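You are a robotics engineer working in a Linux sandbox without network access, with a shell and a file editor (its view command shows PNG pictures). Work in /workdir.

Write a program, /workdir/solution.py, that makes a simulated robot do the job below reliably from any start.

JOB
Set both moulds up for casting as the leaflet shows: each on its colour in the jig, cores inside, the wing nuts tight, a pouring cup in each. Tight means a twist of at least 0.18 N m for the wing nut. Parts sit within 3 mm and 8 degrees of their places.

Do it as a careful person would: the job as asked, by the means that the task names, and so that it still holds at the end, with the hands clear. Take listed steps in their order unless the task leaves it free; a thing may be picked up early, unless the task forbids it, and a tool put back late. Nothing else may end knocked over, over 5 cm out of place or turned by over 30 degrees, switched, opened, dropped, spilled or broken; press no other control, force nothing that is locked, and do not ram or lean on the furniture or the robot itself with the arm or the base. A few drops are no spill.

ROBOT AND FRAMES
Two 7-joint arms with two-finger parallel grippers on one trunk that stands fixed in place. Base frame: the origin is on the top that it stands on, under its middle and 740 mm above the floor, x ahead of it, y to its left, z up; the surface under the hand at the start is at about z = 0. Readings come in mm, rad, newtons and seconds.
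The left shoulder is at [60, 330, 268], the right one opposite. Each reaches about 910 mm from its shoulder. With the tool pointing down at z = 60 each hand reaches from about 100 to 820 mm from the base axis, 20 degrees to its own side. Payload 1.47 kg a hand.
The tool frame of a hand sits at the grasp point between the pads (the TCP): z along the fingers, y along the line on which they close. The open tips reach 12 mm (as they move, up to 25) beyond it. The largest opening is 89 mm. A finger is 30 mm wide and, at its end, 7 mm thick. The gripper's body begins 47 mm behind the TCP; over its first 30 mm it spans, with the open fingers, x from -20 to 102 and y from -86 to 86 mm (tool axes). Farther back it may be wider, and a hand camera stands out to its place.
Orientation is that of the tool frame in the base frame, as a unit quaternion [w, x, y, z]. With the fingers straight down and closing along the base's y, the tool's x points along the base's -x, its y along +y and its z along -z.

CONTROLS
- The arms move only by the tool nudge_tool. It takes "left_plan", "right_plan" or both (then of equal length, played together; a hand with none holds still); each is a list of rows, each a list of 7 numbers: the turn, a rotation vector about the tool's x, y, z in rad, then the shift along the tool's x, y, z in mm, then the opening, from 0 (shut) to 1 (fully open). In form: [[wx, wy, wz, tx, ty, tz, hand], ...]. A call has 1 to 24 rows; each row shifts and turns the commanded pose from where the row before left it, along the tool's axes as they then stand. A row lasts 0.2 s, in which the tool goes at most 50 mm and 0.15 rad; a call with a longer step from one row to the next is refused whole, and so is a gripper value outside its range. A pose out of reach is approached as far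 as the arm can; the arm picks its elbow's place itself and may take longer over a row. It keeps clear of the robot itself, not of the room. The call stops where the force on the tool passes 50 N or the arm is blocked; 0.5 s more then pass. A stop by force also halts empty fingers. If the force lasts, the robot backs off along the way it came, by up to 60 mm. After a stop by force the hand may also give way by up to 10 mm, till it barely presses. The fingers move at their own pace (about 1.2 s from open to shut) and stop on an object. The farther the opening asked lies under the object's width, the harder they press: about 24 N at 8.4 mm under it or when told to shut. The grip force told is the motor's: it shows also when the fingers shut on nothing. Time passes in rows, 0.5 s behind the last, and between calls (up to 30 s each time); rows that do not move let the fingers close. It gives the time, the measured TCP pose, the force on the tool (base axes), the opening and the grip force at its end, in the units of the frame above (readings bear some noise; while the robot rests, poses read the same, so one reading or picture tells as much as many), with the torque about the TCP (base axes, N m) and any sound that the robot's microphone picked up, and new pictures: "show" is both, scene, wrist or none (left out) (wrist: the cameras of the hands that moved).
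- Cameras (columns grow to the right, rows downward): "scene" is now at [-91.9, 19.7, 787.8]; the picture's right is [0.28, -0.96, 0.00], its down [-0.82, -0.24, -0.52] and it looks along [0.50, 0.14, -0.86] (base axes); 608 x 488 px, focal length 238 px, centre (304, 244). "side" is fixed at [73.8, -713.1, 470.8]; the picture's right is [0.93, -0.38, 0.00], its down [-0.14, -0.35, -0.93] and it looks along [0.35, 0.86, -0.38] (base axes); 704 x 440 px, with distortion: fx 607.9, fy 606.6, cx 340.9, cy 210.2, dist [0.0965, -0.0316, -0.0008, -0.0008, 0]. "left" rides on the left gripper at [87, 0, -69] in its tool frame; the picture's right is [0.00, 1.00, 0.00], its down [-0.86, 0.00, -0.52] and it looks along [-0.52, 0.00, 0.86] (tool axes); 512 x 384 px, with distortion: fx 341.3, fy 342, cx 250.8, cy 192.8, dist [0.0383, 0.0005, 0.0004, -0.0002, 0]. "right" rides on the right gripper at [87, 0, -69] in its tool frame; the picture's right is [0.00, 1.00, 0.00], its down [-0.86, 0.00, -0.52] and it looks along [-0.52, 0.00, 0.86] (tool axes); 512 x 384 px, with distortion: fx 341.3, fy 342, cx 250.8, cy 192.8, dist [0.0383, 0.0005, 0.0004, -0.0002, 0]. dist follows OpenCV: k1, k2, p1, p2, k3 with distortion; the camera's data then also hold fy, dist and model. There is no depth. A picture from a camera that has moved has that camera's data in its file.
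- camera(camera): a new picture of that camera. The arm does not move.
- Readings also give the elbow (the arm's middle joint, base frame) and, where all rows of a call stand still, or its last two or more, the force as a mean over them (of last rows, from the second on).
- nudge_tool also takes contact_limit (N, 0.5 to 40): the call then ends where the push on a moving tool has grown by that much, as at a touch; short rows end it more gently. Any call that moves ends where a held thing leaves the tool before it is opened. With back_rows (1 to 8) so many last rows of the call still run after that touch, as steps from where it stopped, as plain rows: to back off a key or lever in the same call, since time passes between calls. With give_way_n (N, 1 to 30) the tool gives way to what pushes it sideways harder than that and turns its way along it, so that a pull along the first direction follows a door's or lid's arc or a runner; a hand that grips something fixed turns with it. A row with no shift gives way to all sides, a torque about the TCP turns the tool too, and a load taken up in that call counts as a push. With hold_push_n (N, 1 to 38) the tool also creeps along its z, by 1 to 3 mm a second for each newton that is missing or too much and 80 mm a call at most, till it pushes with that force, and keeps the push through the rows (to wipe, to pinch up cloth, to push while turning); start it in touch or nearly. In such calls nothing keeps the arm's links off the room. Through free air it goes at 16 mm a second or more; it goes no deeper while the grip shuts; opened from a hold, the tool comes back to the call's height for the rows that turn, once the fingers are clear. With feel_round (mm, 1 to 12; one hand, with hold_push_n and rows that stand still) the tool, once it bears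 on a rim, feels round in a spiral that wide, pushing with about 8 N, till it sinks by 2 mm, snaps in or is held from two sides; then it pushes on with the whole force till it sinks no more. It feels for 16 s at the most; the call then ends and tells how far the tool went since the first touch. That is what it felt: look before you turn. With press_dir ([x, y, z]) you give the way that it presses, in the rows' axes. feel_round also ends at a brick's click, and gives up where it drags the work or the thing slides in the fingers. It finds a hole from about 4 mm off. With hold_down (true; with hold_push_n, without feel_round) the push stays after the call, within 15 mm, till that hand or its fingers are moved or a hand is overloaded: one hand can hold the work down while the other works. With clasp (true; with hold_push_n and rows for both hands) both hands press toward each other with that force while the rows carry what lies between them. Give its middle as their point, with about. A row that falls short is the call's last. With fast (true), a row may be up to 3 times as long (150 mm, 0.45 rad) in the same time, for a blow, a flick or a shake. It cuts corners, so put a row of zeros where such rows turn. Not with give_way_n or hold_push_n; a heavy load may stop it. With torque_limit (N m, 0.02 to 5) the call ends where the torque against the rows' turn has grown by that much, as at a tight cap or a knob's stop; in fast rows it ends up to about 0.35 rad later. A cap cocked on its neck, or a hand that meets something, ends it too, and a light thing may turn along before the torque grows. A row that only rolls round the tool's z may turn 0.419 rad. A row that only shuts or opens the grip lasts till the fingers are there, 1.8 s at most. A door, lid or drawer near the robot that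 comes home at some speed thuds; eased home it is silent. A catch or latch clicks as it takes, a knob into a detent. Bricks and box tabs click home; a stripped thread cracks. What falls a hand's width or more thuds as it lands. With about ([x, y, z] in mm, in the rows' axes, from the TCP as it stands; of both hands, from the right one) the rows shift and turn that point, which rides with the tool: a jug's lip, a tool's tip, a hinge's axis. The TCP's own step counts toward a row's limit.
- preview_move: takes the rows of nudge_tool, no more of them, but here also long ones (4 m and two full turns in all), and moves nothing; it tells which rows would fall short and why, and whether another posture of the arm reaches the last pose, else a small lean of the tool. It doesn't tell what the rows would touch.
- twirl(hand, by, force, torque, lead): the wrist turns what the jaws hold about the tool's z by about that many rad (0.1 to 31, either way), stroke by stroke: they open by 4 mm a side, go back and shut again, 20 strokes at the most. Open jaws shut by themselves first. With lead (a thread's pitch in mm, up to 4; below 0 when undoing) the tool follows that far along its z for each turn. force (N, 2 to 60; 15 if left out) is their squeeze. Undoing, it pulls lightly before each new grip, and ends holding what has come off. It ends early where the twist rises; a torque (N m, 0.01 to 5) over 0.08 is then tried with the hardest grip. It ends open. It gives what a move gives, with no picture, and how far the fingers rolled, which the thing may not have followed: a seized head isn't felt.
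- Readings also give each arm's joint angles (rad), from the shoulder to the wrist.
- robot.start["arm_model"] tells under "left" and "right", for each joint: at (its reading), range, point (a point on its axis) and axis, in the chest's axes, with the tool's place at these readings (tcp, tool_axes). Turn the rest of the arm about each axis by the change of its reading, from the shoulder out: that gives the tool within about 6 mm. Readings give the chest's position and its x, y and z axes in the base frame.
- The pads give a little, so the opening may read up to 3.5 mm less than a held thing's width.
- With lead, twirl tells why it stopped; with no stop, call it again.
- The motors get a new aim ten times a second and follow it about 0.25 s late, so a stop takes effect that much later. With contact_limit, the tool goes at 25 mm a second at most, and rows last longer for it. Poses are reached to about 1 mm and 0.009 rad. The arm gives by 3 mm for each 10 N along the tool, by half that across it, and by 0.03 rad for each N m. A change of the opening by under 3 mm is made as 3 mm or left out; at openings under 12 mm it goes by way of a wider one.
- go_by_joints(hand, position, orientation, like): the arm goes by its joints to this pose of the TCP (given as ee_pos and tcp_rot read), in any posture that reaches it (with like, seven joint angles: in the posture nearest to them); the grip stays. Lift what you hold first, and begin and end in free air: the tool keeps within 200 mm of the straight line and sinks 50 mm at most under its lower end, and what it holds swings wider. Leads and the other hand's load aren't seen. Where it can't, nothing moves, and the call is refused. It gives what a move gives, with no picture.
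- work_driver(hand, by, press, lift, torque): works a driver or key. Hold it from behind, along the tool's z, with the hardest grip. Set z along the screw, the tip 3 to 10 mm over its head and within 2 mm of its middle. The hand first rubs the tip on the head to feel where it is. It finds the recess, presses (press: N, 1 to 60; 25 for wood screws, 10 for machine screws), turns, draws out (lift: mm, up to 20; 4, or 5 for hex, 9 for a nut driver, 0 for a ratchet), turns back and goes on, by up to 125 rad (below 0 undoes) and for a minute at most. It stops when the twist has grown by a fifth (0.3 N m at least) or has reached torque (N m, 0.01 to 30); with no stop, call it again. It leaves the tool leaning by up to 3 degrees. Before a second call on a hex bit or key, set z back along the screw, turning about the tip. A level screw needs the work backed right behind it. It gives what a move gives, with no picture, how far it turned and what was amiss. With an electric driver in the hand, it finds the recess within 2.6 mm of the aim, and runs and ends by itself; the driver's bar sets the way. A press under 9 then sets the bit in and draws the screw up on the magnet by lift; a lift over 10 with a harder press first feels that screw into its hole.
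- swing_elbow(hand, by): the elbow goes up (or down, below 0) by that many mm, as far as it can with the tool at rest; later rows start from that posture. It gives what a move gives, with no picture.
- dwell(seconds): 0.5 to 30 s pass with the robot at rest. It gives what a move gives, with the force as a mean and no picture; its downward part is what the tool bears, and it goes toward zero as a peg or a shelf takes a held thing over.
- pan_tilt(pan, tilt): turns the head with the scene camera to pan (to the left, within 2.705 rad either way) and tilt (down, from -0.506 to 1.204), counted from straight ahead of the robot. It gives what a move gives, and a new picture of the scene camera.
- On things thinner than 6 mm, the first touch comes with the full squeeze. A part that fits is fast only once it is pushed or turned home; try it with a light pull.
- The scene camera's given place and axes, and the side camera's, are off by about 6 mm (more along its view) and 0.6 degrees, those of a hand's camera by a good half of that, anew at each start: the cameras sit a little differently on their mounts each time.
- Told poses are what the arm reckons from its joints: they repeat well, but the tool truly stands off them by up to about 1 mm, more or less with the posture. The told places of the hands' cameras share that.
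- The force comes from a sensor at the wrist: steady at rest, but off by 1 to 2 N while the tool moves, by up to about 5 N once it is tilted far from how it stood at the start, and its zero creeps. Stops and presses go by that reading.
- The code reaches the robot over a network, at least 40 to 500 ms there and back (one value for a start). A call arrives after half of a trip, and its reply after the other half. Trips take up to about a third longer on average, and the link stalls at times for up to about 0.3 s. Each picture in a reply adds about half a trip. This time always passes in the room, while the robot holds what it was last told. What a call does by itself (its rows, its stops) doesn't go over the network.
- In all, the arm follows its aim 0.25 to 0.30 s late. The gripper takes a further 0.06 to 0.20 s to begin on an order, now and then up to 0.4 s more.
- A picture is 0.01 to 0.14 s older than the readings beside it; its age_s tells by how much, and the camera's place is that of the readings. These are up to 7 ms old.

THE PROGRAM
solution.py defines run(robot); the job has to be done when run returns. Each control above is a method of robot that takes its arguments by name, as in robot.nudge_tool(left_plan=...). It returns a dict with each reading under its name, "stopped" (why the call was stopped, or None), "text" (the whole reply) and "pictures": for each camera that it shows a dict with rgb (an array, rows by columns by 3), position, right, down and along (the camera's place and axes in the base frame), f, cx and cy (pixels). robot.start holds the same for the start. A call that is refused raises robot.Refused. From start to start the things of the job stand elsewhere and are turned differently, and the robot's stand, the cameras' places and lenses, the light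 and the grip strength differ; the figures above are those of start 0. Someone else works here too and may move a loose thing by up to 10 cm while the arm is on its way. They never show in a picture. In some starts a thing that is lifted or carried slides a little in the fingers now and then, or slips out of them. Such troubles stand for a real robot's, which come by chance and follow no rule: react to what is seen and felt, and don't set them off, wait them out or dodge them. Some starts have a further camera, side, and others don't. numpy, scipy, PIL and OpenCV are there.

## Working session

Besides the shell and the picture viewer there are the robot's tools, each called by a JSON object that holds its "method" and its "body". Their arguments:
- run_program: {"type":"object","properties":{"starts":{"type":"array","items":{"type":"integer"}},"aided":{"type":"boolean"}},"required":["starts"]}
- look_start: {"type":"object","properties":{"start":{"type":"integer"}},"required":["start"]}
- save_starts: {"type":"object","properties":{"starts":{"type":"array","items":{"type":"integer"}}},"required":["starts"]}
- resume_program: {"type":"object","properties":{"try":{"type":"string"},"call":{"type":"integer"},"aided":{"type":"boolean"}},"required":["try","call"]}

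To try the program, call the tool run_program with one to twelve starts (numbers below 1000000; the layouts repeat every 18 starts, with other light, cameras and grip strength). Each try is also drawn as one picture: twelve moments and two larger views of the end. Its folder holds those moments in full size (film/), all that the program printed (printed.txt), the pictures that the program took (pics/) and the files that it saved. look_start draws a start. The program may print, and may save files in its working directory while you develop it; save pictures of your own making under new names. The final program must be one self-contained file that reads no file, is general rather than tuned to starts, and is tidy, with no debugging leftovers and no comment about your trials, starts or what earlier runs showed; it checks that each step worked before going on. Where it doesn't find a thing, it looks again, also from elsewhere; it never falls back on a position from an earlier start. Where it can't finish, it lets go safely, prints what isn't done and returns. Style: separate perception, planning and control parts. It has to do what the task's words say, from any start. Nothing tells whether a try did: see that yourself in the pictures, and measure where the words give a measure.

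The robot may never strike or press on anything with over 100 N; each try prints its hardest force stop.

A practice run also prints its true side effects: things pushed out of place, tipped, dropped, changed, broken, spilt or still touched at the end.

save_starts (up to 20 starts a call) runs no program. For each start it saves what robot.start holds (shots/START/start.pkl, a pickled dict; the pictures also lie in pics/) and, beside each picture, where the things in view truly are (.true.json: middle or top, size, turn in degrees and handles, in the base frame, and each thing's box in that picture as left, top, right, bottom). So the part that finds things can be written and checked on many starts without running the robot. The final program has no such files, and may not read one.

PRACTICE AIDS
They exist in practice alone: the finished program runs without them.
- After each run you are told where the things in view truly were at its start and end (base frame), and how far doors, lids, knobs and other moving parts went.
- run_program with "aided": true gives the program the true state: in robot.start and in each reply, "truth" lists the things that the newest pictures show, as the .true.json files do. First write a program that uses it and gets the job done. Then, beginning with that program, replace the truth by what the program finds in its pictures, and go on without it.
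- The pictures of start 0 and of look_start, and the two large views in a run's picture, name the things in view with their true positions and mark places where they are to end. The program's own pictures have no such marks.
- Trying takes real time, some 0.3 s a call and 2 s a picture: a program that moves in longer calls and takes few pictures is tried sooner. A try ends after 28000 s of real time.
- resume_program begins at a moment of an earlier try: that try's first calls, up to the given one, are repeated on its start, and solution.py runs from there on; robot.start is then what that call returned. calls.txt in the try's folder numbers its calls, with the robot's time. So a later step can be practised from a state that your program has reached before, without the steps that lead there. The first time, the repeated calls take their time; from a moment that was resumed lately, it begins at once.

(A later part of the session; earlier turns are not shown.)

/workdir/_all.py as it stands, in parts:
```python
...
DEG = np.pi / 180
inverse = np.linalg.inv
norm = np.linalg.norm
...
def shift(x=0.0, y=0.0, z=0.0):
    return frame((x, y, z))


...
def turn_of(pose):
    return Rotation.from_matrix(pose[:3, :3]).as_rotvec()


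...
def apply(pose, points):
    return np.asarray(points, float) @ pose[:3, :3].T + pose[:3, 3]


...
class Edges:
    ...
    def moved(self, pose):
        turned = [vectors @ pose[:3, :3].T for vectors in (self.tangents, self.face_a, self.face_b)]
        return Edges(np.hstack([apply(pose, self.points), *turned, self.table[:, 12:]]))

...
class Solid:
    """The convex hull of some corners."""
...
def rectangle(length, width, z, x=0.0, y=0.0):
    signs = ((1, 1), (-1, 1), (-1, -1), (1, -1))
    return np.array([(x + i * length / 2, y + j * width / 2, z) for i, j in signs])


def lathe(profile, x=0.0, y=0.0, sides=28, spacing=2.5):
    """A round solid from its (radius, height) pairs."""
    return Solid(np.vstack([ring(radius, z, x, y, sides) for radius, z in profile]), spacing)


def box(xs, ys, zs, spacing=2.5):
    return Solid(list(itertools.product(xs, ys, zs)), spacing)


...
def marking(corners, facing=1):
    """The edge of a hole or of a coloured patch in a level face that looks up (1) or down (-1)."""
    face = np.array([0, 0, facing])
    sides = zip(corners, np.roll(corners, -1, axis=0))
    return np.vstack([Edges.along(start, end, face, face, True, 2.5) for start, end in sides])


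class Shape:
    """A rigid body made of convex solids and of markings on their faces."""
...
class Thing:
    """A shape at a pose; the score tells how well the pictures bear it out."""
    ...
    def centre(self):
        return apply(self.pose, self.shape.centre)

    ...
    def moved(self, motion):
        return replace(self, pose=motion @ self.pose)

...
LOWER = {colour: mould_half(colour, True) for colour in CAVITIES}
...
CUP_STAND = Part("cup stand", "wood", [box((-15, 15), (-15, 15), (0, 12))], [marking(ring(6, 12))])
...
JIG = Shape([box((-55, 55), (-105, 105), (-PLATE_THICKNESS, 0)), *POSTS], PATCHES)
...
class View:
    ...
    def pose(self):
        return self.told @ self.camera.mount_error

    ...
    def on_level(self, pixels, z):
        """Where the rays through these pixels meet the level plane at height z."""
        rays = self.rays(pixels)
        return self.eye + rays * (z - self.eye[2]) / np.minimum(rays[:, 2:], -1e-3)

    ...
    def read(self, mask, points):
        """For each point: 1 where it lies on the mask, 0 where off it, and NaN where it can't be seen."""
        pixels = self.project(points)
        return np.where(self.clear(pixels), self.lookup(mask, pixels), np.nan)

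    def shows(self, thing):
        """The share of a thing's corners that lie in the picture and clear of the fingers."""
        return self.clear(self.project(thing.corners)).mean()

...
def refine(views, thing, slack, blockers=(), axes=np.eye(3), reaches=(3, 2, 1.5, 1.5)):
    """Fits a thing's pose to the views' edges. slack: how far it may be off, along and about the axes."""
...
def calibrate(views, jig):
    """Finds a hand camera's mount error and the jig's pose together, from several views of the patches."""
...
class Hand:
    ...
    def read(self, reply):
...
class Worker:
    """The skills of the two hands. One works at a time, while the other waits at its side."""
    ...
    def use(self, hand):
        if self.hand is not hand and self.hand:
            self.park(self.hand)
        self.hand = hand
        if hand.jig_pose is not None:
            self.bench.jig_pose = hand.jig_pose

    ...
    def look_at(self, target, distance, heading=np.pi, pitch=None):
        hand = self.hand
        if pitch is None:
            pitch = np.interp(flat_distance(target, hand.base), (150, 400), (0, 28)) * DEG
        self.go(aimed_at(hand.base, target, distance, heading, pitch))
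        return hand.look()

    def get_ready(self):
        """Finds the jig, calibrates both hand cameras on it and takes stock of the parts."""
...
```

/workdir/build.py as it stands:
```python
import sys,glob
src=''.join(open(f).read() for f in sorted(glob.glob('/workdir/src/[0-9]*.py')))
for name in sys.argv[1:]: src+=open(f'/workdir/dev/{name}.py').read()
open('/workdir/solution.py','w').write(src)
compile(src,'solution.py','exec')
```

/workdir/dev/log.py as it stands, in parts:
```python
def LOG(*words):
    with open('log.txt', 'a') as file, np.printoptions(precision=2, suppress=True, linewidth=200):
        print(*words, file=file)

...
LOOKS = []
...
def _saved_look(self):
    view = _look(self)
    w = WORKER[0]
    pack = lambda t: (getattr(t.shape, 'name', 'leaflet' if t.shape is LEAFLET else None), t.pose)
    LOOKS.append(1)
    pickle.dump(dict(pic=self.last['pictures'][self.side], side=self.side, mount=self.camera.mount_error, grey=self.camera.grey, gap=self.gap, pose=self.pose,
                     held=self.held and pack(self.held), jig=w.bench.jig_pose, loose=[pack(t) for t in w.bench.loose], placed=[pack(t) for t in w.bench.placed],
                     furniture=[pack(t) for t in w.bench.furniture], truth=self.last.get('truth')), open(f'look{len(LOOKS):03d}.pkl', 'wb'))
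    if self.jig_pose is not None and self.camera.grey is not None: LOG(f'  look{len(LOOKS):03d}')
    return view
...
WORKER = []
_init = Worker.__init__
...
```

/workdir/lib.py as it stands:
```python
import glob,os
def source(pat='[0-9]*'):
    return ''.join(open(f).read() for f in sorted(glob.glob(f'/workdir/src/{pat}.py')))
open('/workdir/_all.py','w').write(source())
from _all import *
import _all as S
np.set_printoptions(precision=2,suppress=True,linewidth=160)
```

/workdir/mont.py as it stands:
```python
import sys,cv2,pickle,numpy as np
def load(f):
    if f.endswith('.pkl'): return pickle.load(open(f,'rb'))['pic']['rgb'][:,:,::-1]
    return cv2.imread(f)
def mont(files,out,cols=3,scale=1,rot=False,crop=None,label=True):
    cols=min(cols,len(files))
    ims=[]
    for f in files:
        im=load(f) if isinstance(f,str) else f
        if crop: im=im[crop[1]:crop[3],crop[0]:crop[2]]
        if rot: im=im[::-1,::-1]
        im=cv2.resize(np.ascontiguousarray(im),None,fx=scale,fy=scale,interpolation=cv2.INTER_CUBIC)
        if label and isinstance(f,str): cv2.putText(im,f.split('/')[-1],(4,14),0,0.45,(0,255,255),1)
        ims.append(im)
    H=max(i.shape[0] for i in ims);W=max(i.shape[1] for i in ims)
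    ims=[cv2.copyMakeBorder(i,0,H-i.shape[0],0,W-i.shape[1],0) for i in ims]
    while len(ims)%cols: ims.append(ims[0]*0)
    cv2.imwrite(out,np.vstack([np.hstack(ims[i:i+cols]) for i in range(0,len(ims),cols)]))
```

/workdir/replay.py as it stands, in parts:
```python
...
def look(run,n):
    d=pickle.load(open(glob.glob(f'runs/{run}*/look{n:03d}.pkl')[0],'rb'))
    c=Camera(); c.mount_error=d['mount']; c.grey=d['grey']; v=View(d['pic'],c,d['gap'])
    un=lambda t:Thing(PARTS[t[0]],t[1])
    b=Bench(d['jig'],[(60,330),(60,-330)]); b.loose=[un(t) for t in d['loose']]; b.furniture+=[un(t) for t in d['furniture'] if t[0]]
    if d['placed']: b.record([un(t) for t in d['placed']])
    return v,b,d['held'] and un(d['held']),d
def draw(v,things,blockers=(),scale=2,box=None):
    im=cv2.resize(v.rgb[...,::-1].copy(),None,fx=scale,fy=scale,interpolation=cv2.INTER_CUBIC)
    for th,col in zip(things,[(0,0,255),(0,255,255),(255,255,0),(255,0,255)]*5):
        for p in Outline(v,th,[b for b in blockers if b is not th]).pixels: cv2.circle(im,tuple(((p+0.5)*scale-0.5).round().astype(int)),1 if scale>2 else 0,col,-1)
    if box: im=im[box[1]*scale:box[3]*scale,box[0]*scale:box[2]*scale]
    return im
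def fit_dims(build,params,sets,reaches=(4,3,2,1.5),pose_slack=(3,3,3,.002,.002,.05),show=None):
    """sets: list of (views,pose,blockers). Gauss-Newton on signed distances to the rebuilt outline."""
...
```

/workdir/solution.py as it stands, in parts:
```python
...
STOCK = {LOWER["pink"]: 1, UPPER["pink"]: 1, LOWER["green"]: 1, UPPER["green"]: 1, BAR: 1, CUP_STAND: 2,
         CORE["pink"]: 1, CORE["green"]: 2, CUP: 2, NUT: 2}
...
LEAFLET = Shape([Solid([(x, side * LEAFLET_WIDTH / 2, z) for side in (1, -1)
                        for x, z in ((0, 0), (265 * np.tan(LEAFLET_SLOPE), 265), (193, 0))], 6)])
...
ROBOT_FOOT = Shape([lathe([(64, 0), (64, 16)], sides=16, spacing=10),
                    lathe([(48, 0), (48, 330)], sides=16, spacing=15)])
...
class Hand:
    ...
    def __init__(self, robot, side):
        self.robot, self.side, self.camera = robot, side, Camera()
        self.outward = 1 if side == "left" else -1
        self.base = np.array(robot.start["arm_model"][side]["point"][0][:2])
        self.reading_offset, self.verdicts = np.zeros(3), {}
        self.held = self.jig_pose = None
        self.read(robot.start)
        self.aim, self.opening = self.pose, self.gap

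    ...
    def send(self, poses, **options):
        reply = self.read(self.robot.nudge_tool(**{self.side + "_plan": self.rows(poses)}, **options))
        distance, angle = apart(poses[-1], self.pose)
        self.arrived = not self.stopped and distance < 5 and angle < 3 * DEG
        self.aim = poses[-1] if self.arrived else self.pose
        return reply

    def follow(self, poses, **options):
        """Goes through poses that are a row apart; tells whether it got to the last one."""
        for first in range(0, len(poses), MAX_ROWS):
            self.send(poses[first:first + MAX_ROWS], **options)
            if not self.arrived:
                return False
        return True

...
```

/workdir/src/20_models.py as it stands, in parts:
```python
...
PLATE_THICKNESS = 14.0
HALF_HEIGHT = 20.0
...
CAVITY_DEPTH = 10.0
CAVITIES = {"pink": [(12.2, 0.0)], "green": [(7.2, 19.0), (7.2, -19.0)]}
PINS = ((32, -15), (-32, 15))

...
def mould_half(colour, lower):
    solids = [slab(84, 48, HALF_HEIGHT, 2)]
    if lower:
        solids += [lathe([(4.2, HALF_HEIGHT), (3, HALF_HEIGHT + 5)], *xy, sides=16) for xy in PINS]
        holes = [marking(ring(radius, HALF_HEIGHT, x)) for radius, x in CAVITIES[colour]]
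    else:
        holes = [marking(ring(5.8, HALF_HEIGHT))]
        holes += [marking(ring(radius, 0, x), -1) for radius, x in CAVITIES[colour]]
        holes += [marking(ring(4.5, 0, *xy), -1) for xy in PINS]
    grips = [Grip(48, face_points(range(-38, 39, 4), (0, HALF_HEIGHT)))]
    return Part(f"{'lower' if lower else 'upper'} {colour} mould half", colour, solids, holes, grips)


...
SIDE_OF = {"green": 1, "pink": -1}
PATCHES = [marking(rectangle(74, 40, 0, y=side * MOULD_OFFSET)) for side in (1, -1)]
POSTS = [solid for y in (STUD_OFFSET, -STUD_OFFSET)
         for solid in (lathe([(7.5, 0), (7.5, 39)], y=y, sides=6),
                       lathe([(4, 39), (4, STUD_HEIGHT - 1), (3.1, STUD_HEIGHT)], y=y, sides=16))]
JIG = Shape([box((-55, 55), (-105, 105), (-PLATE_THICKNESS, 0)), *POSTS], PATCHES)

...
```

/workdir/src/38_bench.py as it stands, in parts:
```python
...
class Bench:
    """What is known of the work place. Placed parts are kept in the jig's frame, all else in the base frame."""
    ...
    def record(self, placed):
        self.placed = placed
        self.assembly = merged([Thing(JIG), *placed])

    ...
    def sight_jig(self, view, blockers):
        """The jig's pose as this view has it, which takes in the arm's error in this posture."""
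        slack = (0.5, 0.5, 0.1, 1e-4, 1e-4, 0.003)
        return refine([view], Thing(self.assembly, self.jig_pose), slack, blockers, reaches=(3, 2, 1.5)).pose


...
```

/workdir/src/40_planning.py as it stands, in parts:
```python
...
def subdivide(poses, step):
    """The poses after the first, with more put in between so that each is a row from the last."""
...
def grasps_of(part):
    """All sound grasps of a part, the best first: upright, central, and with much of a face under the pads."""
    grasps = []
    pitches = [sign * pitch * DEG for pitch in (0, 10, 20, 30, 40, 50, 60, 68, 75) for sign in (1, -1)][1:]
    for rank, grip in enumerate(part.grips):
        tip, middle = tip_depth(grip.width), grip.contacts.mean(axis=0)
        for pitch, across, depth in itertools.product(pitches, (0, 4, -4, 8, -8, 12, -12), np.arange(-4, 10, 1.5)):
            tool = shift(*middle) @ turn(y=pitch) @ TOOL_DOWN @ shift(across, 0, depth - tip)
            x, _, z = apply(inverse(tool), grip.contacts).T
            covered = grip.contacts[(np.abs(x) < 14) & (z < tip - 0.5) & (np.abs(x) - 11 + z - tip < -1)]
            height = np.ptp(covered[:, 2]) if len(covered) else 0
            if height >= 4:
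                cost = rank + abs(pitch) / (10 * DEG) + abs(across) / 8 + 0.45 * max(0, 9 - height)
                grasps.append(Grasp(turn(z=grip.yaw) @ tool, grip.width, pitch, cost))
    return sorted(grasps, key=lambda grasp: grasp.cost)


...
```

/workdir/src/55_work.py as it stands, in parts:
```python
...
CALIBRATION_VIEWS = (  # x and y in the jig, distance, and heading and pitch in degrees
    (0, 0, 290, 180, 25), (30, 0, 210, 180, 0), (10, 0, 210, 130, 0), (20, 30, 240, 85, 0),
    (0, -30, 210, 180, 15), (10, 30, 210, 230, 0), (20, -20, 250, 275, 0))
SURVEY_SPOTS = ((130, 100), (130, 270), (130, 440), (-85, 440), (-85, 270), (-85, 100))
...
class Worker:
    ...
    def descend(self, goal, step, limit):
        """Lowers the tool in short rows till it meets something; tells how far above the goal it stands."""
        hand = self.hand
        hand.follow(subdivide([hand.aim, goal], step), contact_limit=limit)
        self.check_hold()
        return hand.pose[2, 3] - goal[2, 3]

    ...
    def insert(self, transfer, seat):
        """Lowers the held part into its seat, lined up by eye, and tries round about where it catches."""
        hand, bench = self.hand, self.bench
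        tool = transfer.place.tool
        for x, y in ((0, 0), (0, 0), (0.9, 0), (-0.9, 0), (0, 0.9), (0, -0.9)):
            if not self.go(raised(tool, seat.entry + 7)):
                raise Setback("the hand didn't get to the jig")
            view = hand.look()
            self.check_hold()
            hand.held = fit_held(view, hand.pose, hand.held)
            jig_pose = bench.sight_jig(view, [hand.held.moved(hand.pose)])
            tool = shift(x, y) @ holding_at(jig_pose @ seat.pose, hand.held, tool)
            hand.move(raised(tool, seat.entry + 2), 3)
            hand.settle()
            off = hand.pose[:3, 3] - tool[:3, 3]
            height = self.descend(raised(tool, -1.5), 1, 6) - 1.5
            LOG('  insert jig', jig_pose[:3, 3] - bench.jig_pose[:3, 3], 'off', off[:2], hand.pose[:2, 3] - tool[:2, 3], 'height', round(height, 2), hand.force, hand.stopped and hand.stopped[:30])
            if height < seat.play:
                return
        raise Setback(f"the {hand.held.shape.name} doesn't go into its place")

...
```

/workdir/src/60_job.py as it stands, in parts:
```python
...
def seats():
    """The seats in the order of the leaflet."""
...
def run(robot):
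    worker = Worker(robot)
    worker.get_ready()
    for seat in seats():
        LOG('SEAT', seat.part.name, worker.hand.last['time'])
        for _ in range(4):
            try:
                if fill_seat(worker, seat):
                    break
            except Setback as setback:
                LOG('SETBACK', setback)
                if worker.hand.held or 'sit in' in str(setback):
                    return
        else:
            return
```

View /workdir/m1.png

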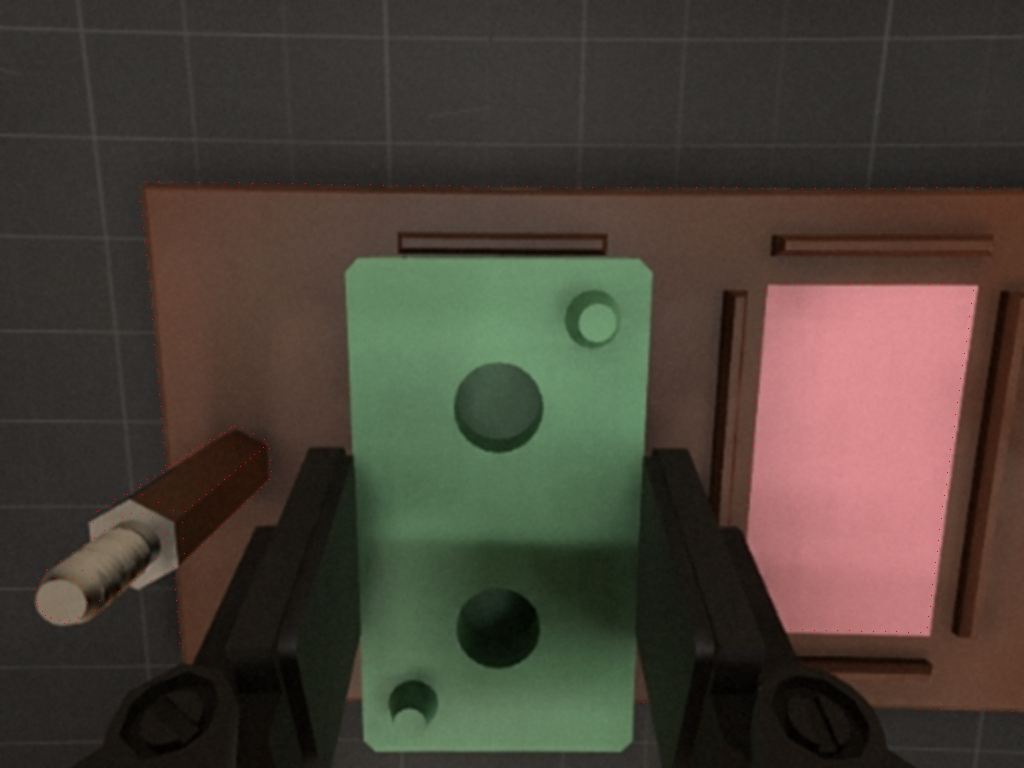

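```bash
cd /workdir; cat > t_jig2.py <<'E'
from replay import *
def hexa(r,z,y,rot): 
    a=np.arange(6)*np.pi/3+rot; return np.c_[r*np.cos(a),y+r*np.sin(a),np.full(6,z)]
def build(th,pl,pw,po,pz,hr,hh,sr,sh,so):
    P=[marking(rectangle(pl,pw,pz,y=s*po)) for s in(1,-1)]
    posts=[sol for y in(so,-so) for sol in (Solid(np.vstack([hexa(hr,0,y,ROT),hexa(hr,hh,y,ROT)])),lathe([(sr,hh),(sr,sh-1),(sr-0.9,sh)],y=y,sides=16))]
    return Shape([box((-55,55),(-105,105),(-th,0)),*posts],P)
sets=[]
for run,last in [('012_start3',31),('012_start8',30)]:
    v,b,h,d=look(run,last)
    for n in list(range(1,32)):
        try: w,_,hh,e=look(run,n)
        except: continue
        if e['side']!=d['side']: continue
        w.camera.mount_error=d['mount']
        bl=[hh.moved(w.tool)] if hh else ([Thing(LOWER['green'],b.jig_pose@shift(0,36))] if n==last else [])
        if w.shows(Thing(JIG,b.jig_pose))<0.3 or norm(w.eye-b.jig_pose[:3,3])>260 or n in(27,28): continue
        sets.append(([w],b.jig_pose,bl)); print(run,n,end=' ')
print()
for ROT in (0,np.pi/6):
    r=fit_dims(build,dict(th=14,pl=74,pw=40,po=36,pz=0,hr=7.5,hh=39,sr=4,sh=57,so=90),sets,pose_slack=(3,3,3,.01,.01,.02))
v=sets[-2][0][0]
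im=draw(v,[r[-2]],sets[-2][2],scale=5,box=(0,80,150,330))
im2=draw(v,[r[-2]],sets[-2][2],scale=5,box=(340,80,512,330))
mont([im,im2],'m1.png',scale=0.7)
E
rm -f m1.png; python t_jig2.py
```

```text
012_start3 29 012_start3 30 012_start3 31 012_start8 29 012_start8 30 
{'th': '15.13±0.05', 'pl': '75.30±0.03', 'pw': '40.73±0.03', 'po': '38.08±0.05', 'pz': '0.25±0.03', 'hr': '7.17±0.01', 'hh': '41.09±0.04', 'sr': '4.00±0.01', 'sh': '57.96±0.05', 'so': '90.25±0.04'} res 0.24
  poses [[318.22, 119.61, 19.9], [318.15, 119.58, 19.78], [318.25, 119.58, 18.92], [318.49, 119.94, 20.98], [318.71, 119.68, 19.88]]
{'th': '15.05±0.05', 'pl': '75.32±0.03', 'pw': '40.73±0.03', 'po': '37.89±0.05', 'pz': '0.24±0.03', 'hr': '7.86±0.02', 'hh': '40.75±0.05', 'sr': '3.76±0.02', 'sh': '57.85±0.05', 'so': '90.62±0.04'} res 0.27
  poses [[318.33, 119.52, 20.05], [318.26, 119.48, 19.92], [318.36, 119.49, 19.11], [318.47, 119.64, 20.83], [318.73, 119.41, 19.85]]
```

View /workdir/m1.png

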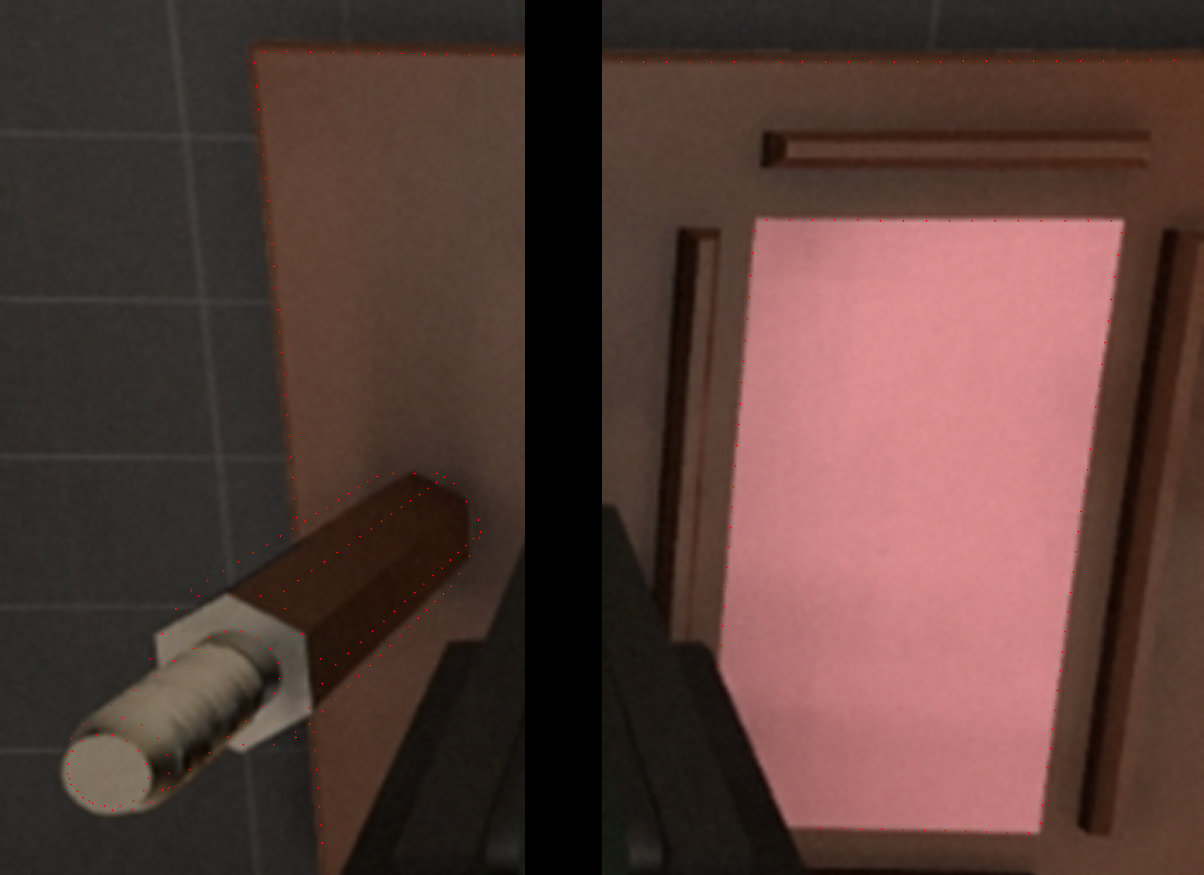

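```bash
cd /workdir; cat > dev/close.py <<'E'

def run(robot):
    worker = Worker(robot)
    worker.get_ready()
    bench = worker.bench
    for hand in worker.hands[::-1]:
        worker.use(hand)
        for x, y, d, h, p in ((10,0,100,180,0),(10,0,100,135,0),(0,20,100,90,0),(10,0,100,225,0),(0,-20,100,270,0),(0,0,130,180,30),(0,0,100,180,-15),(0,50,100,180,10),(0,-50,100,180,10)):
            worker.look_at(apply(bench.jig_pose,(x,y,0)),d,h*DEG,p*DEG)
            LOG('jig',hand.side,len(LOOKS))
    done=set()
    for thing in list(bench.loose):
        if thing.shape in done or thing.shape is CUP_STAND: continue
        done.add(thing.shape)
        worker.use(worker.hands[0] if thing.centre[1]>0 else worker.hands[1])
        for h,p in ((130,15),(180,0),(230,15)):
            worker.look_at(thing.centre,75,h*DEG,p*DEG)
            LOG('part',thing.shape.name,len(LOOKS))
E
python build.py log close
```

```text
(no output)
```

{"method": "run_program", "body": {"starts": [3], "aided": true}}

```text
start 3: the program ran to its end; ended at 342 s after 175 calls; force stops 0; side effects: none; picture: runs/013_start3/film.png
truly, at the start (base frame, mm): lower green mould half middle [248.0, 277.0, 22.0], turned -107.0 degrees; upper green mould half middle [209.0, 392.0, 19.0], turned 28.0 degrees; small brass core middle [426.0, 120.0, 19.0], turned -21.0 degrees; small brass core middle [457.0, 89.0, 19.0], turned -29.0 degrees; lower pink mould half middle [285.0, -55.0, 22.0], turned -90.0 degrees; upper pink mould half middle [285.0, -145.0, 19.0], turned -90.0 degrees; large brass core middle [414.0, -89.0, 19.0], turned 96.0 degrees; clamp bar middle [462.0, 285.0, 14.0], turned -107.0 degrees; pouring cup middle [499.0, 425.0, 30.0], turned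 -152.0 degrees; pouring cup middle [298.0, -210.0, 30.0], turned 136.0 degrees; wing nut middle [289.0, 438.0, 20.0], turned -141.0 degrees; wing nut middle [371.0, -247.0, 20.0], turned -154.0 degrees; casting leaflet middle [630.0, 120.0, 133.0], turned -90.0 degrees; casting jig middle [320.0, 120.0, 44.0], turned -90.0 degrees; black project board middle [345.0, 120.0, 11.0], turned -90.0 degrees
truly, at the end (base frame, mm): lower green mould half middle [248.0, 277.0, 22.0], turned -107.0 degrees; upper green mould half middle [209.0, 392.0, 19.0], turned 28.0 degrees; small brass core middle [426.0, 120.0, 19.0], turned -21.0 degrees; small brass core middle [457.0, 89.0, 19.0], turned -29.0 degrees; lower pink mould half middle [285.0, -55.0, 22.0], turned -90.0 degrees; upper pink mould half middle [285.0, -145.0, 19.0], turned -90.0 degrees; large brass core middle [414.0, -89.0, 19.0], turned 96.0 degrees; clamp bar middle [462.0, 285.0, 14.0], turned -107.0 degrees; pouring cup middle [499.0, 425.0, 30.0], turned -152.0 degrees; pouring cup middle [298.0, -210.0, 30.0], turned 136.0 degrees; wing nut middle [289.0, 438.0, 20.0], turned -141.0 degrees; wing nut middle [371.0, -247.0, 20.0], turned -154.0 degrees; blue t-shirt middle [497.0, 673.0, 44.0], its own corners (two of the hem, then the upper outer ends) [[489.0, 767.0, 3.0], [515.0, 663.0, 2.0], [368.0, 754.0, 12.0], [557.0, 742.0, 1.0]], the middle of its top edge [465.0, 563.0, 5.0], 12% lying open; casting jig middle [320.0, 120.0, 44.0], turned -90.0 degrees; black project board middle [345.0, 120.0, 11.0], turned -90.0 degrees
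```

```bash
cd /workdir; grep -v look runs/013_start3/log.txt | cut -c1-100 | tr '\n' ';'; cat > t_jig3.py <<'E'
from replay import *
import re
log=open('runs/013_start3/log.txt').read()
V={s:[look('013',int(n)) for n in re.findall(f'jig {s} (\\d+)',log)] for s in('left','right')}
FAR={'left':range(1,8),'right':range(14,21)}
sets=[]
for s in V:
    cam=V[s][0][0].camera; views=[v for v,*_ in V[s]]; far=[look('013',n)[0] for n in FAR[s]]
    for v in views+far: v.camera=cam
    jp=V[s][0][1].jig_pose
    print(s,'before',cam.mount_error[:3,3],turn_of(cam.mount_error)/DEG,jp[:3,3])
    for vs in (views,views+far):
        j,res=calibrate(vs,Thing(JIG,jp)); print('  after',cam.mount_error[:3,3],turn_of(cam.mount_error)/DEG,j.pose[:3,3],round(res,2))
    sets+=[([v],j.pose,[]) for v in views]
def build(th,pl,pw,po,pz,hr,hh,sr,sh,so,tip):
    P=[marking(rectangle(pl,pw,pz,y=s*po)) for s in(1,-1)]
    posts=[sol for y in(so,-so) for sol in (lathe([(hr,0),(hr,hh)],y=y,sides=6),lathe([(sr,hh),(sr,sh-1),(tip,sh)],y=y,sides=16))]
    return Shape([box((-55,55),(-105,105),(-th,0)),*posts],P)
r=fit_dims(build,dict(th=14,pl=74,pw=40,po=36,pz=0,hr=7.5,hh=39,sr=4,sh=57,so=90,tip=3.1),sets,pose_slack=(1,1,1,.003,.003,.01))
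rm=[draw(sets[i][0][0],[r[i]],scale=3,box=(80,60,440,300)) for i in (1,5)]
mont(rm,'m1.png',cols=1,scale=0.9)
E
rm -f m1.png; python t_jig3.py
```

```text
  go fell short right [223.63 155.18 236.84] [239.93 177.88 227.82] None [ 0.37  0.38  1.    1.74 -0;stock [('lower pink mould half', [285.0, -55.0, 22.0], 823), ('upper pink mould half', [286.0, -145.;jig right 27;jig right 28;jig right 29;jig right 30;jig right 31;jig right 32;jig right 33;jig right 34;jig right 35;jig left 36;jig left 37;jig left 38;jig left 39;jig left 40;jig left 41;jig left 42;jig left 43;jig left 44;part lower pink mould half 45;part lower pink mould half 46;part lower pink mould half 47;part upper pink mould half 48;part upper pink mould half 49;part upper pink mould half 50;part lower green mould half 51;part lower green mould half 52;part lower green mould half 53;  go fell short left [227.69 380.53  91.62] [262.46 295.94  94.62] None [ 1.28 -2.02 -1.16  3.16 -1.;part upper green mould half 54;part upper green mould half 55;  go fell short left [215.68 410.25  91.62] [229.07 409.3   90.99] None [ 0.56 -2.02 -1.16  3.16 -1.;part upper green mould half 56;part clamp bar 57;part clamp bar 58;part clamp bar 59;part large brass core 60;part large brass core 61;part large brass core 62;part small brass core 63;part small brass core 64;part small brass core 65;part pouring cup 66;part pouring cup 67;part pouring cup 68;part wing nut 69;part wing nut 70;part wing nut 71;left before [-5.73 -1.73 -3.36] [-0.13 -0.3  -0.1 ] [320.29 118.47  22.58]
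  after [-5.11 -1.36 -3.48] [-0.05 -0.4  -0.11] [320.11 118.62  22.46] 0.14
  after [-4.96 -1.65 -3.31] [-0.11 -0.43 -0.09] [320.16 118.59  22.39] 0.14
right before [-0.77 -1.19 -0.32] [-0.11 -0.31 -0.09] [319.97 120.38  23.6 ]
  after [-0.19 -0.99  0.12] [-0.04 -0.48  0.08] [319.86 120.64  23.34] 0.13
  after [-0.72 -0.99  0.12] [-0.04 -0.33  0.05] [319.89 120.59  23.35] 0.14
{'th': '14.44±0.04', 'pl': '74.91±0.02', 'pw': '40.33±0.01', 'po': '36.36±0.01', 'pz': '0.46±0.01', 'hr': '7.13±0.01', 'hh': '40.83±0.02', 'sr': '4.00±0.01', 'sh': '57.51±0.03', 'so': '90.89±0.01', 'tip': '3.07±0.02'} res 0.25
  poses [[318.73, 119.32, 20.45], [319.95, 119.38, 20.96], [320.59, 119.53, 20.47], [318.83, 118.33, 20.57], [319.16, 117.69, 20.27], [319.9, 118.78, 19.71]]
```

View /workdir/m1.png

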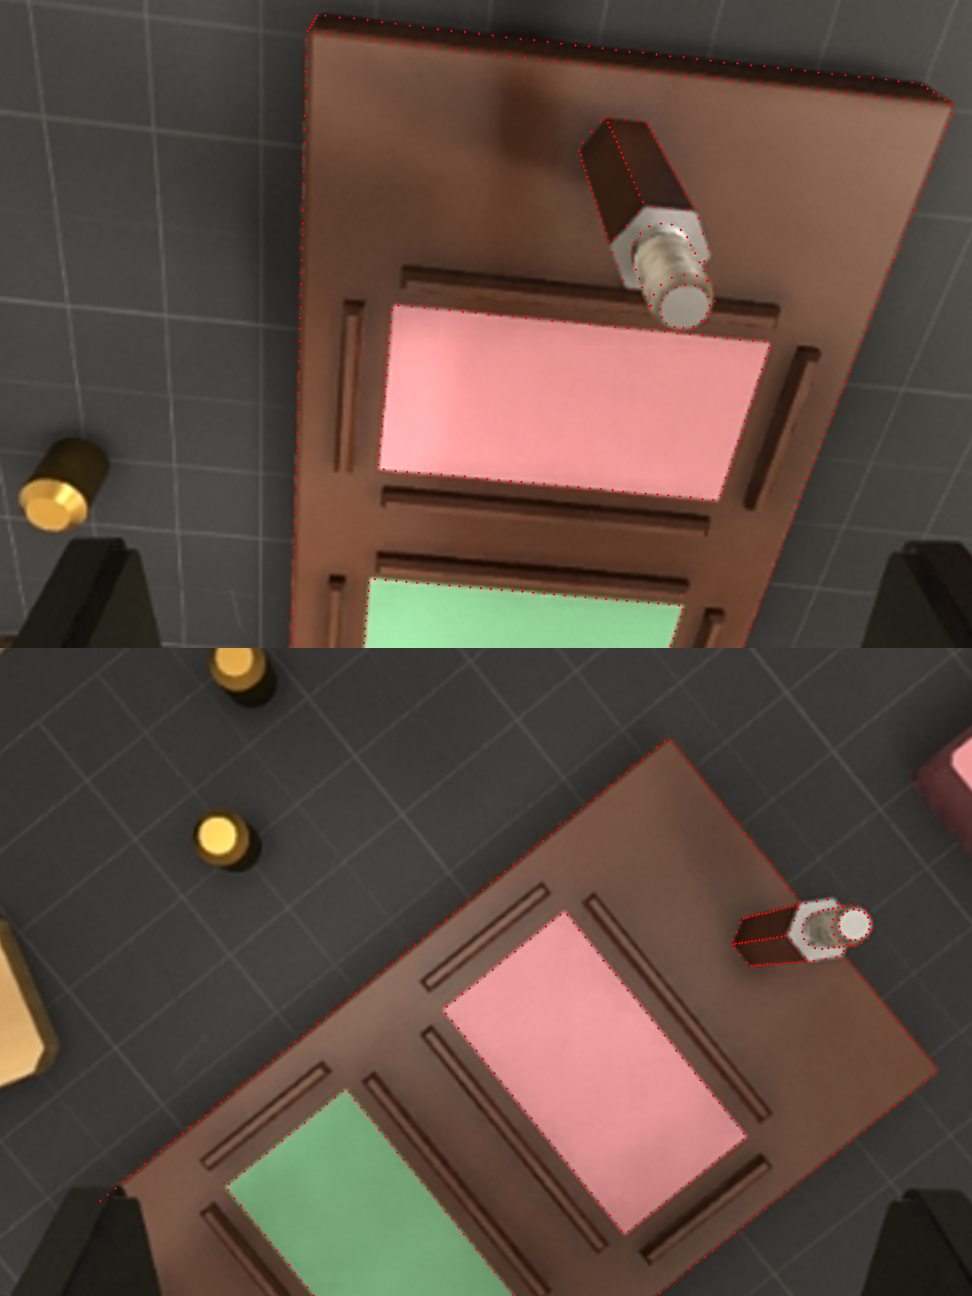

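```bash
cd /workdir; cat > t_dims.py <<'E'
from replay import *
import re
log=open('runs/013_start3/log.txt').read()
V={s:[look('013',int(n)) for n in re.findall(f'jig {s} (\\d+)',log)] for s in('left','right')}
FAR={'left':range(1,8),'right':range(14,21)}
sets=[];CAM={};JP={}
for s in V:
    cam=V[s][0][0].camera; views=[v for v,*_ in V[s]]; far=[look('013',n)[0] for n in FAR[s]]
    for v in views+far: v.camera=cam
    j,res=calibrate(views+far,Thing(JIG,V[s][0][1].jig_pose)); CAM[s]=cam; JP[s]=j.pose
    sets+=[([v],j.pose,[]) for v in views]
def part_set(name):
    L=[look('013',int(n)) for n in re.findall(f'part {name} (\\d+)',log)]
    s=L[0][3]['side']
    for l in L: l[0].camera=CAM[s]
    vs=[l[0] for l in L]
    t=max((t for t in L[0][1].loose if t.shape.name==name),key=lambda t:-norm(t.centre-vs[1].on_level(vs[1].middle,20)[0]))
    t=refine(vs,t,(3,3,1,.001,.001,.05))
    pose=t.pose.copy(); print(name,s,'free z',pose[2,3],'board',JP[s][2,3]-14)
    return vs,pose,[]
if __name__=='__main__':
    def build(th,L,W,Lb,Wb,pl,pw,pz,hr,hh,sh,po):
        P=[marking(rectangle(pl,pw,pz,y=s*po)) for s in(1,-1)]
        posts=[sol for y in(90,-90) for sol in (lathe([(hr,0),(hr,hh)],y=y,sides=6),lathe([(4,hh),(4,sh-1),(3.05,sh)],y=y,sides=16))]
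        return Shape([Solid(np.vstack([rectangle(L,W,0),rectangle(Lb,Wb,-th)])),*posts],P)
    r=fit_dims(build,dict(th=14,L=109,W=208,Lb=110,Wb=210,pl=74,pw=40,pz=0.3,hr=7,hh=40,sh=57,po=36),sets,pose_slack=(1,1,1,.003,.003,.01))
    def half(L,W,H,Lb,Wb,bev):
        return Shape([Solid(np.vstack([rectangle(l-a,w-b,z) for l,w,z in((L,W,H),(Lb,Wb,0)) for a,b in((0,2*bev),(2*bev,0))]))])
    for n in ['lower pink','upper pink','lower green','upper green']:
        fit_dims(half,dict(L=84,W=48,H=20,Lb=84,Wb=48,bev=2),[part_set(n+' mould half')],pose_slack=(3,3,.05,.001,.001,.05))
    fit_dims(half,dict(L=208,W=46,H=10,Lb=208,Wb=46,bev=4),[part_set('clamp bar')],pose_slack=(3,3,.05,.001,.001,.05))
E
python t_dims.py; R=runs/013_start3; rm -f m1.png; python -c "
from mont import *
mont(['$R/look%03d.pkl'%n for n in (45,48,51,58,60,63,66,69)],'m1.png',cols=4,crop=(130,70,390,300),scale=1.2)"
```

```text
{'th': '13.57±0.07', 'L': '108.27±0.02', 'W': '208.19±0.02', 'Lb': '109.23±0.05', 'Wb': '209.51±0.05', 'pl': '73.96±0.02', 'pw': '39.94±0.01', 'pz': '0.41±0.01', 'hr': '7.04±0.01', 'hh': '40.54±0.02', 'sh': '57.06±0.03', 'po': '36.01±0.01'} res 0.21
  poses [[320.07, 118.53, 22.06], [320.18, 118.21, 22.36], [319.64, 118.43, 22.36], [320.42, 118.53, 22.16], [320.18, 118.6, 22.0], [320.21, 118.56, 22.17]]
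lower pink mould half right free z 8.979564470396362 board 9.347837225667725
{'L': '84.02±0.04', 'W': '48.02±0.03', 'H': '19.92±0.06', 'Lb': '83.74±0.10', 'Wb': '47.88±0.11', 'bev': '1.93±0.06'} res 0.19
  poses [[285.12, -54.55, 9.0]]
upper pink mould half right free z 9.065176856099264 board 9.347837225667725
{'L': '84.02±0.05', 'W': '48.02±0.03', 'H': '19.99±0.06', 'Lb': '83.96±0.11', 'Wb': '48.28±0.12', 'bev': '1.96±0.06'} res 0.21
  poses [[285.46, -144.54, 9.06]]
lower green mould half left free z 8.551555551250473 board 8.388172725584596
{'L': '83.97±0.07', 'W': '48.10±0.03', 'H': '19.97±0.06', 'Lb': '82.92±0.15', 'Wb': '48.00±0.07', 'bev': '1.86±0.08'} res 0.24
  poses [[248.08, 275.81, 8.54]]
upper green mould half left free z 8.54798564127899 board 8.388172725584596
{'L': '84.21±0.05', 'W': '48.22±0.06', 'H': '19.85±0.07', 'Lb': '83.97±0.10', 'Wb': '48.09±0.15', 'bev': '1.92±0.08'} res 0.25
  poses [[208.95, 390.81, 8.55]]
clamp bar left free z 8.35426486439237 board 8.388172725584596
{'L': '208.12±0.05', 'W': '45.70±0.03', 'H': '10.38±0.06', 'Lb': '209.91±0.25', 'Wb': '43.58±0.07', 'bev': '4.93±0.06'} res 0.23
  poses [[462.03, 283.94, 8.14]]
```

View /workdir/m1.png

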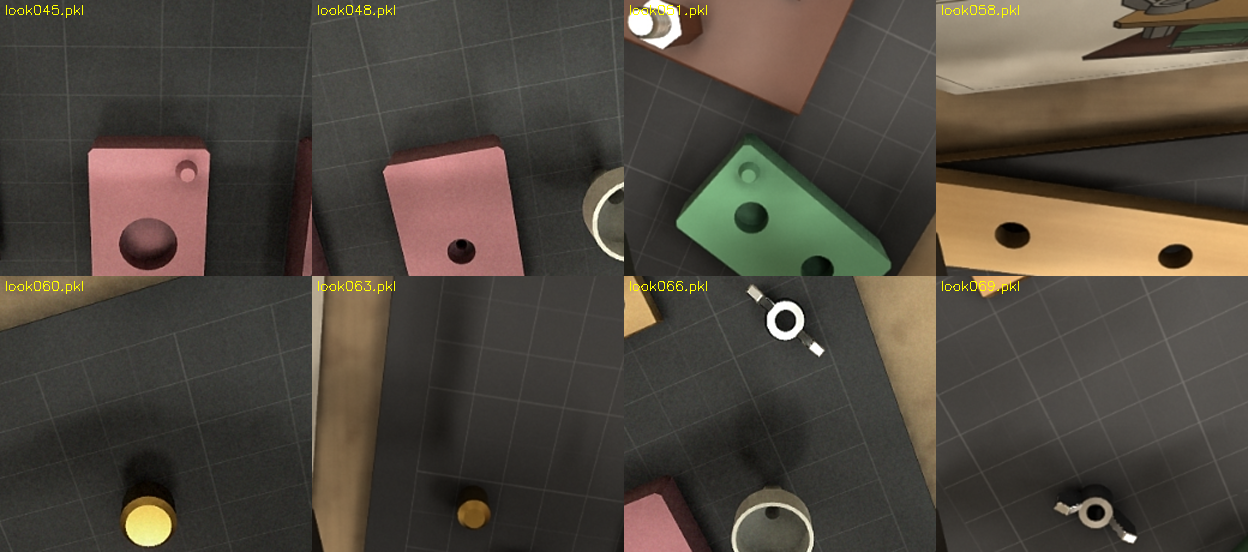

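```bash
cd /workdir; python - <<'E'
import re
s=open('src/20_models.py').read()
s=s.replace("PINS = ((32, -15), (-32, 15))","PINS = ((33, -15), (-33, 15))")
s=s.replace('[(12.2, 0.0)], "green": [(7.2, 19.0), (7.2, -19.0)]','[(12.4, 0.0)], "green": [(7.4, 19.0), (7.4, -19.0)]')
s=s.replace("(4.2, HALF_HEIGHT), (3, HALF_HEIGHT + 5)","(4.5, HALF_HEIGHT), (2.8, HALF_HEIGHT + 5)")
s=s.replace("rectangle(74, 40, 0, y=side","rectangle(74, 40, 0.4, y=side")
s=s.replace("lathe([(7.5, 0), (7.5, 39)], y=y, sides=6)","lathe([(7, 0), (7, 40.4)], y=y, sides=6)").replace("lathe([(4, 39),","lathe([(4, 40.4),")
s=s.replace("JIG = Shape([box((-55, 55), (-105, 105), (-PLATE_THICKNESS, 0)), *POSTS], PATCHES)","PLATE = Solid(np.vstack([rectangle(108.3, 208.2, 0), rectangle(109.6, 209.6, -PLATE_THICKNESS)]))\nJIG = Shape([PLATE, *POSTS], PATCHES)")
open('src/20_models.py','w').write(s)
E
cat > t_close.py <<'E'
from replay import *
for run,last in (('012_start3',31),('012_start8',30)):
  for n in range(27,last+1):
    v,b,h,d=look(run,n)
    if h: t=h.moved(v.tool)
    elif n==last: t=Thing(LOWER['green'],b.jig_pose@shift(0,36))
    else: t=[t for t in b.loose if t.shape is LOWER['green']][0]
    f=refine([v],t,(5,5,5,.03,.03,.05),reaches=(5,4,3,2,1.5,1.5))
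    g=refine([v],t,(5,5,5,.002,.002,.05),reaches=(5,4,3,2,1.5,1.5))
    j=refine([v],Thing(JIG,b.jig_pose),(3,3,3,.001,.001,.005),[f],reaches=(4,3,2,1.5)) if n>28 else None
    print(run,n,'range',round(norm(v.eye-t.centre)),'t',t.pose[:3,3],'free',f.pose[:3,3]-t.pose[:3,3],turn_of(f.pose@inverse(t.pose))/DEG,'level',g.pose[:3,3]-t.pose[:3,3],'jig',j and j.pose[:3,3],'tool-view',d['pose'][:3,3]-v.tool[:3,3])
E
python t_close.py
```

```text
012_start3 27 range 177 t [248.34 275.49   9.33] free [-0.19  0.53 -1.57] [-0.04 -0.03  0.17] level [-0.2   0.54 -1.58] jig None tool-view [ 0.06  0.   -0.01]
012_start3 28 range 143 t [248.26 276.     7.94] free [-0.    0.07 -0.33] [-0.02  0.09 -0.04] level [ 0.01  0.07 -0.32] jig None tool-view [-0.02  0.09 -0.02]
012_start3 29 range 131 t [320.11 154.33  32.69] free [-2.47 -0.06 -1.52] [-0.28  0.98  0.08] level [-2.18  0.01 -1.36] jig [320.08 119.01  21.65] tool-view [ 0.05 -0.04 -0.05]
012_start3 30 range 133 t [318.63 153.84  32.11] free [-0.16 -0.09 -0.05] [-0.18  0.17  0.13] level [-0.13 -0.05 -0.05] jig [319.95 118.97  21.55] tool-view [0.04 0.09 0.04]
012_start3 31 range 164 t [320.21 154.39  21.99] free [0.54 0.41 0.91] [-0.07 -1.78  0.19] level [0.05 0.38 0.53] jig [320.03 118.99  21.36] tool-view [-0.02  0.    0.04]
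012_start8 27 range 186 t [199.36  38.82  10.26] free [-0.87 -0.51 -0.95] [0.25 0.33 0.2 ] level [-0.8  -0.56 -0.86] jig None tool-view [ 0.01  0.1  -0.04]
012_start8 28 range 143 t [198.52  38.27   9.11] free [-0.15  0.07  0.22] [ 0.12  0.24 -0.08] level [-0.1   0.05  0.28] jig None tool-view [-0.03  0.01 -0.11]
012_start8 29 range 121 t [319.64 155.55  33.95] free [-1.64 -0.37 -1.91] [-0.3   2.11  0.56] level [-0.43 -0.12  0.07] jig [319.23 119.17  23.36] tool-view [ 0.01 -0.04 -0.  ]
012_start8 30 range 166 t [319.59 155.27  23.04] free [ 0.07 -0.44  0.65] [-0.12 -0.07 -0.26] level [ 0.05 -0.41  0.62] jig [319.34 118.93  23.06] tool-view [0.02 0.07 0.05]
```

```bash
cd /workdir; cat >> dev/log.py <<'E'

class Counted:
    def __init__(self, robot): self._robot, self.n = robot, 0
    def __getattr__(self, name):
        attr = getattr(self._robot, name)
        if name in ('start', 'Refused'): return attr
        def call(**args):
            self.n += 1
            return attr(**args)
        return call

PARTS = {p.name: p for p in STOCK}
PARTS.update(leaflet=LEAFLET, foot=ROBOT_FOOT)
def _pack(t):
    name = next((k for k, v in PARTS.items() if v is t.shape), None)
    return t and (name or t.shape.corners, t.pose, t.score)
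def _unpack(p):
    return p and Thing(PARTS[p[0]] if isinstance(p[0], str) else Shape([Solid(p[0], 20)]), p[1], p[2])
def CHECKPOINT(tag):
    w = WORKER[0]; b = w.bench
    hands = [{k: v for k, v in vars(h).items() if k not in ('robot', 'held', 'last', 'camera')} | dict(held=h.held and _pack(h.held), cam=vars(h.camera)) for h in w.hands]
    pickle.dump(dict(n=w.robot.n, looks=len(LOOKS), hands=hands, hand=w.hands.index(w.hand), jig=b.jig_pose, **{k: [_pack(t) for t in getattr(b, k)] for k in ('loose', 'placed', 'furniture')}), open(f'state{w.robot.n}.pkl', 'wb'))
    LOG(f'@{w.robot.n} t={w.hand.last["time"]:.0f}', tag)

RESUME = None
def _winit(self, robot):
    WORKER.append(self)
    if RESUME:
        robot.start.setdefault('arm_model', {s: {'point': [(60, y, 0)]} for s, y in (('left', 330), ('right', -330))})
    _init(self, Counted(robot))
Worker.__init__ = _winit
_ready = Worker.get_ready
def _get_ready(self):
    if not RESUME: return _ready(self)
    s = pickle.load(open(RESUME, 'rb'))
    self.robot.n = s['n']; LOOKS.extend([1] * s['looks'])
    for h, d in zip(self.hands, s['hands']):
        vars(h.camera).update(d.pop('cam')); vars(h).update(d); h.held = _unpack(h.held)
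    self.hand = self.hands[s['hand']]
    self.bench = b = Bench(s['jig'], [h.base for h in self.hands])
    b.loose, b.furniture = ([_unpack(p) for p in s[k]] for k in ('loose', 'furniture'))
    b.record([_unpack(p) for p in s['placed']])
Worker.get_ready = _get_ready
E
cat > build.py <<'E'
"""python build.py [dev names] [resume=runs/NNN_startS/stateN.pkl]; no arguments: the final file."""
import sys,glob,re,os
src=''.join(open(f).read() for f in sorted(glob.glob('/workdir/src/[0-9]*.py')))
if len(sys.argv)==1: src=re.sub(r'(?m)^.*\b(LOG|CHECKPOINT)\(.*\n','',src)
for name in sys.argv[1:]:
    if name.startswith('resume='):
        run,n=name[7:].split(':'); f=glob.glob(f'/workdir/runs/{run}*/state{n}.pkl'); assert len(f)==1,f
        src+=f'\nRESUME = {f[0]!r}\n'; print(f[0])
    else: src+=open(f'/workdir/dev/{name}.py').read()
open('/workdir/solution.py','w').write(src)
compile(src,'solution.py','exec')
E
python - <<'E'
s=open('src/40_planning.py').read()
s=s.replace("""            covered = grip.contacts[(np.abs(x) < 14) & (z < tip - 0.5) & (np.abs(x) - 11 + z - tip < -1)]
            height = np.ptp(covered[:, 2]) if len(covered) else 0
""","""            covered = (np.abs(x) < 14) & (z < tip - 0.5) & (np.abs(x) - 11 + z - tip < -1)
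            height = 0.5 * covered.sum() / min(7, len(set(grip.contacts[:, 0])))
""")
open('src/40_planning.py','w').write(s)
s=open('src/38_bench.py').read()
s=s.replace("slack = (0.5, 0.5, 0.1, 1e-4, 1e-4, 0.003)","slack = (0.5, 0.5, 0.4, 1e-4, 1e-4, 0.003)")
open('src/38_bench.py','w').write(s)
s=open('src/55_work.py').read()
s=s.replace("""    (0, 0, 290, 180, 25), (30, 0, 210, 180, 0), (10, 0, 210, 130, 0), (20, 30, 240, 85, 0),
    (0, -30, 210, 180, 15), (10, 30, 210, 230, 0), (20, -20, 250, 275, 0))""","""    (0, 0, 290, 180, 25), (20, 0, 120, 180, 0), (10, 0, 120, 130, 0), (10, 20, 120, 85, 0),
    (0, 0, 130, 180, 25), (10, 0, 120, 230, 0), (10, -20, 120, 275, 0))""")
s=s.replace("""            if height < seat.play:
                return
""","""            CHECKPOINT('touched')
            if height > seat.play or seat.entry < 5:
                reply = hand.send([hand.aim] * 2, hold_push_n=10, feel_round=3)
                height = hand.pose[2, 3] - tool[2, 3]
                LOG('  felt', hand.pose[:3, 3] - tool[:3, 3], hand.force, hand.stopped, reply['time'])
            if height < seat.play:
                return
""")
s=s.replace("""        hand.follow(subdivide([hand.aim, goal], step), contact_limit=limit)
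""","""        hand.follow(subdivide([hand.aim, goal], step), contact_limit=limit)
""")
open('src/55_work.py','w').write(s)
s=open('src/60_job.py').read()
s=s.replace("""    for seat in seats():
        LOG('SEAT', seat.part.name, worker.hand.last['time'])
""","""    for seat in seats()[len(worker.bench.placed):]:
        CHECKPOINT('SEAT ' + seat.part.name)
""")
s=s.replace("""        else:
            return
""","""        else:
            return
    CHECKPOINT('end')
""")
open('src/60_job.py','w').write(s)
E
python build.py log
```

```text
(no output)
```

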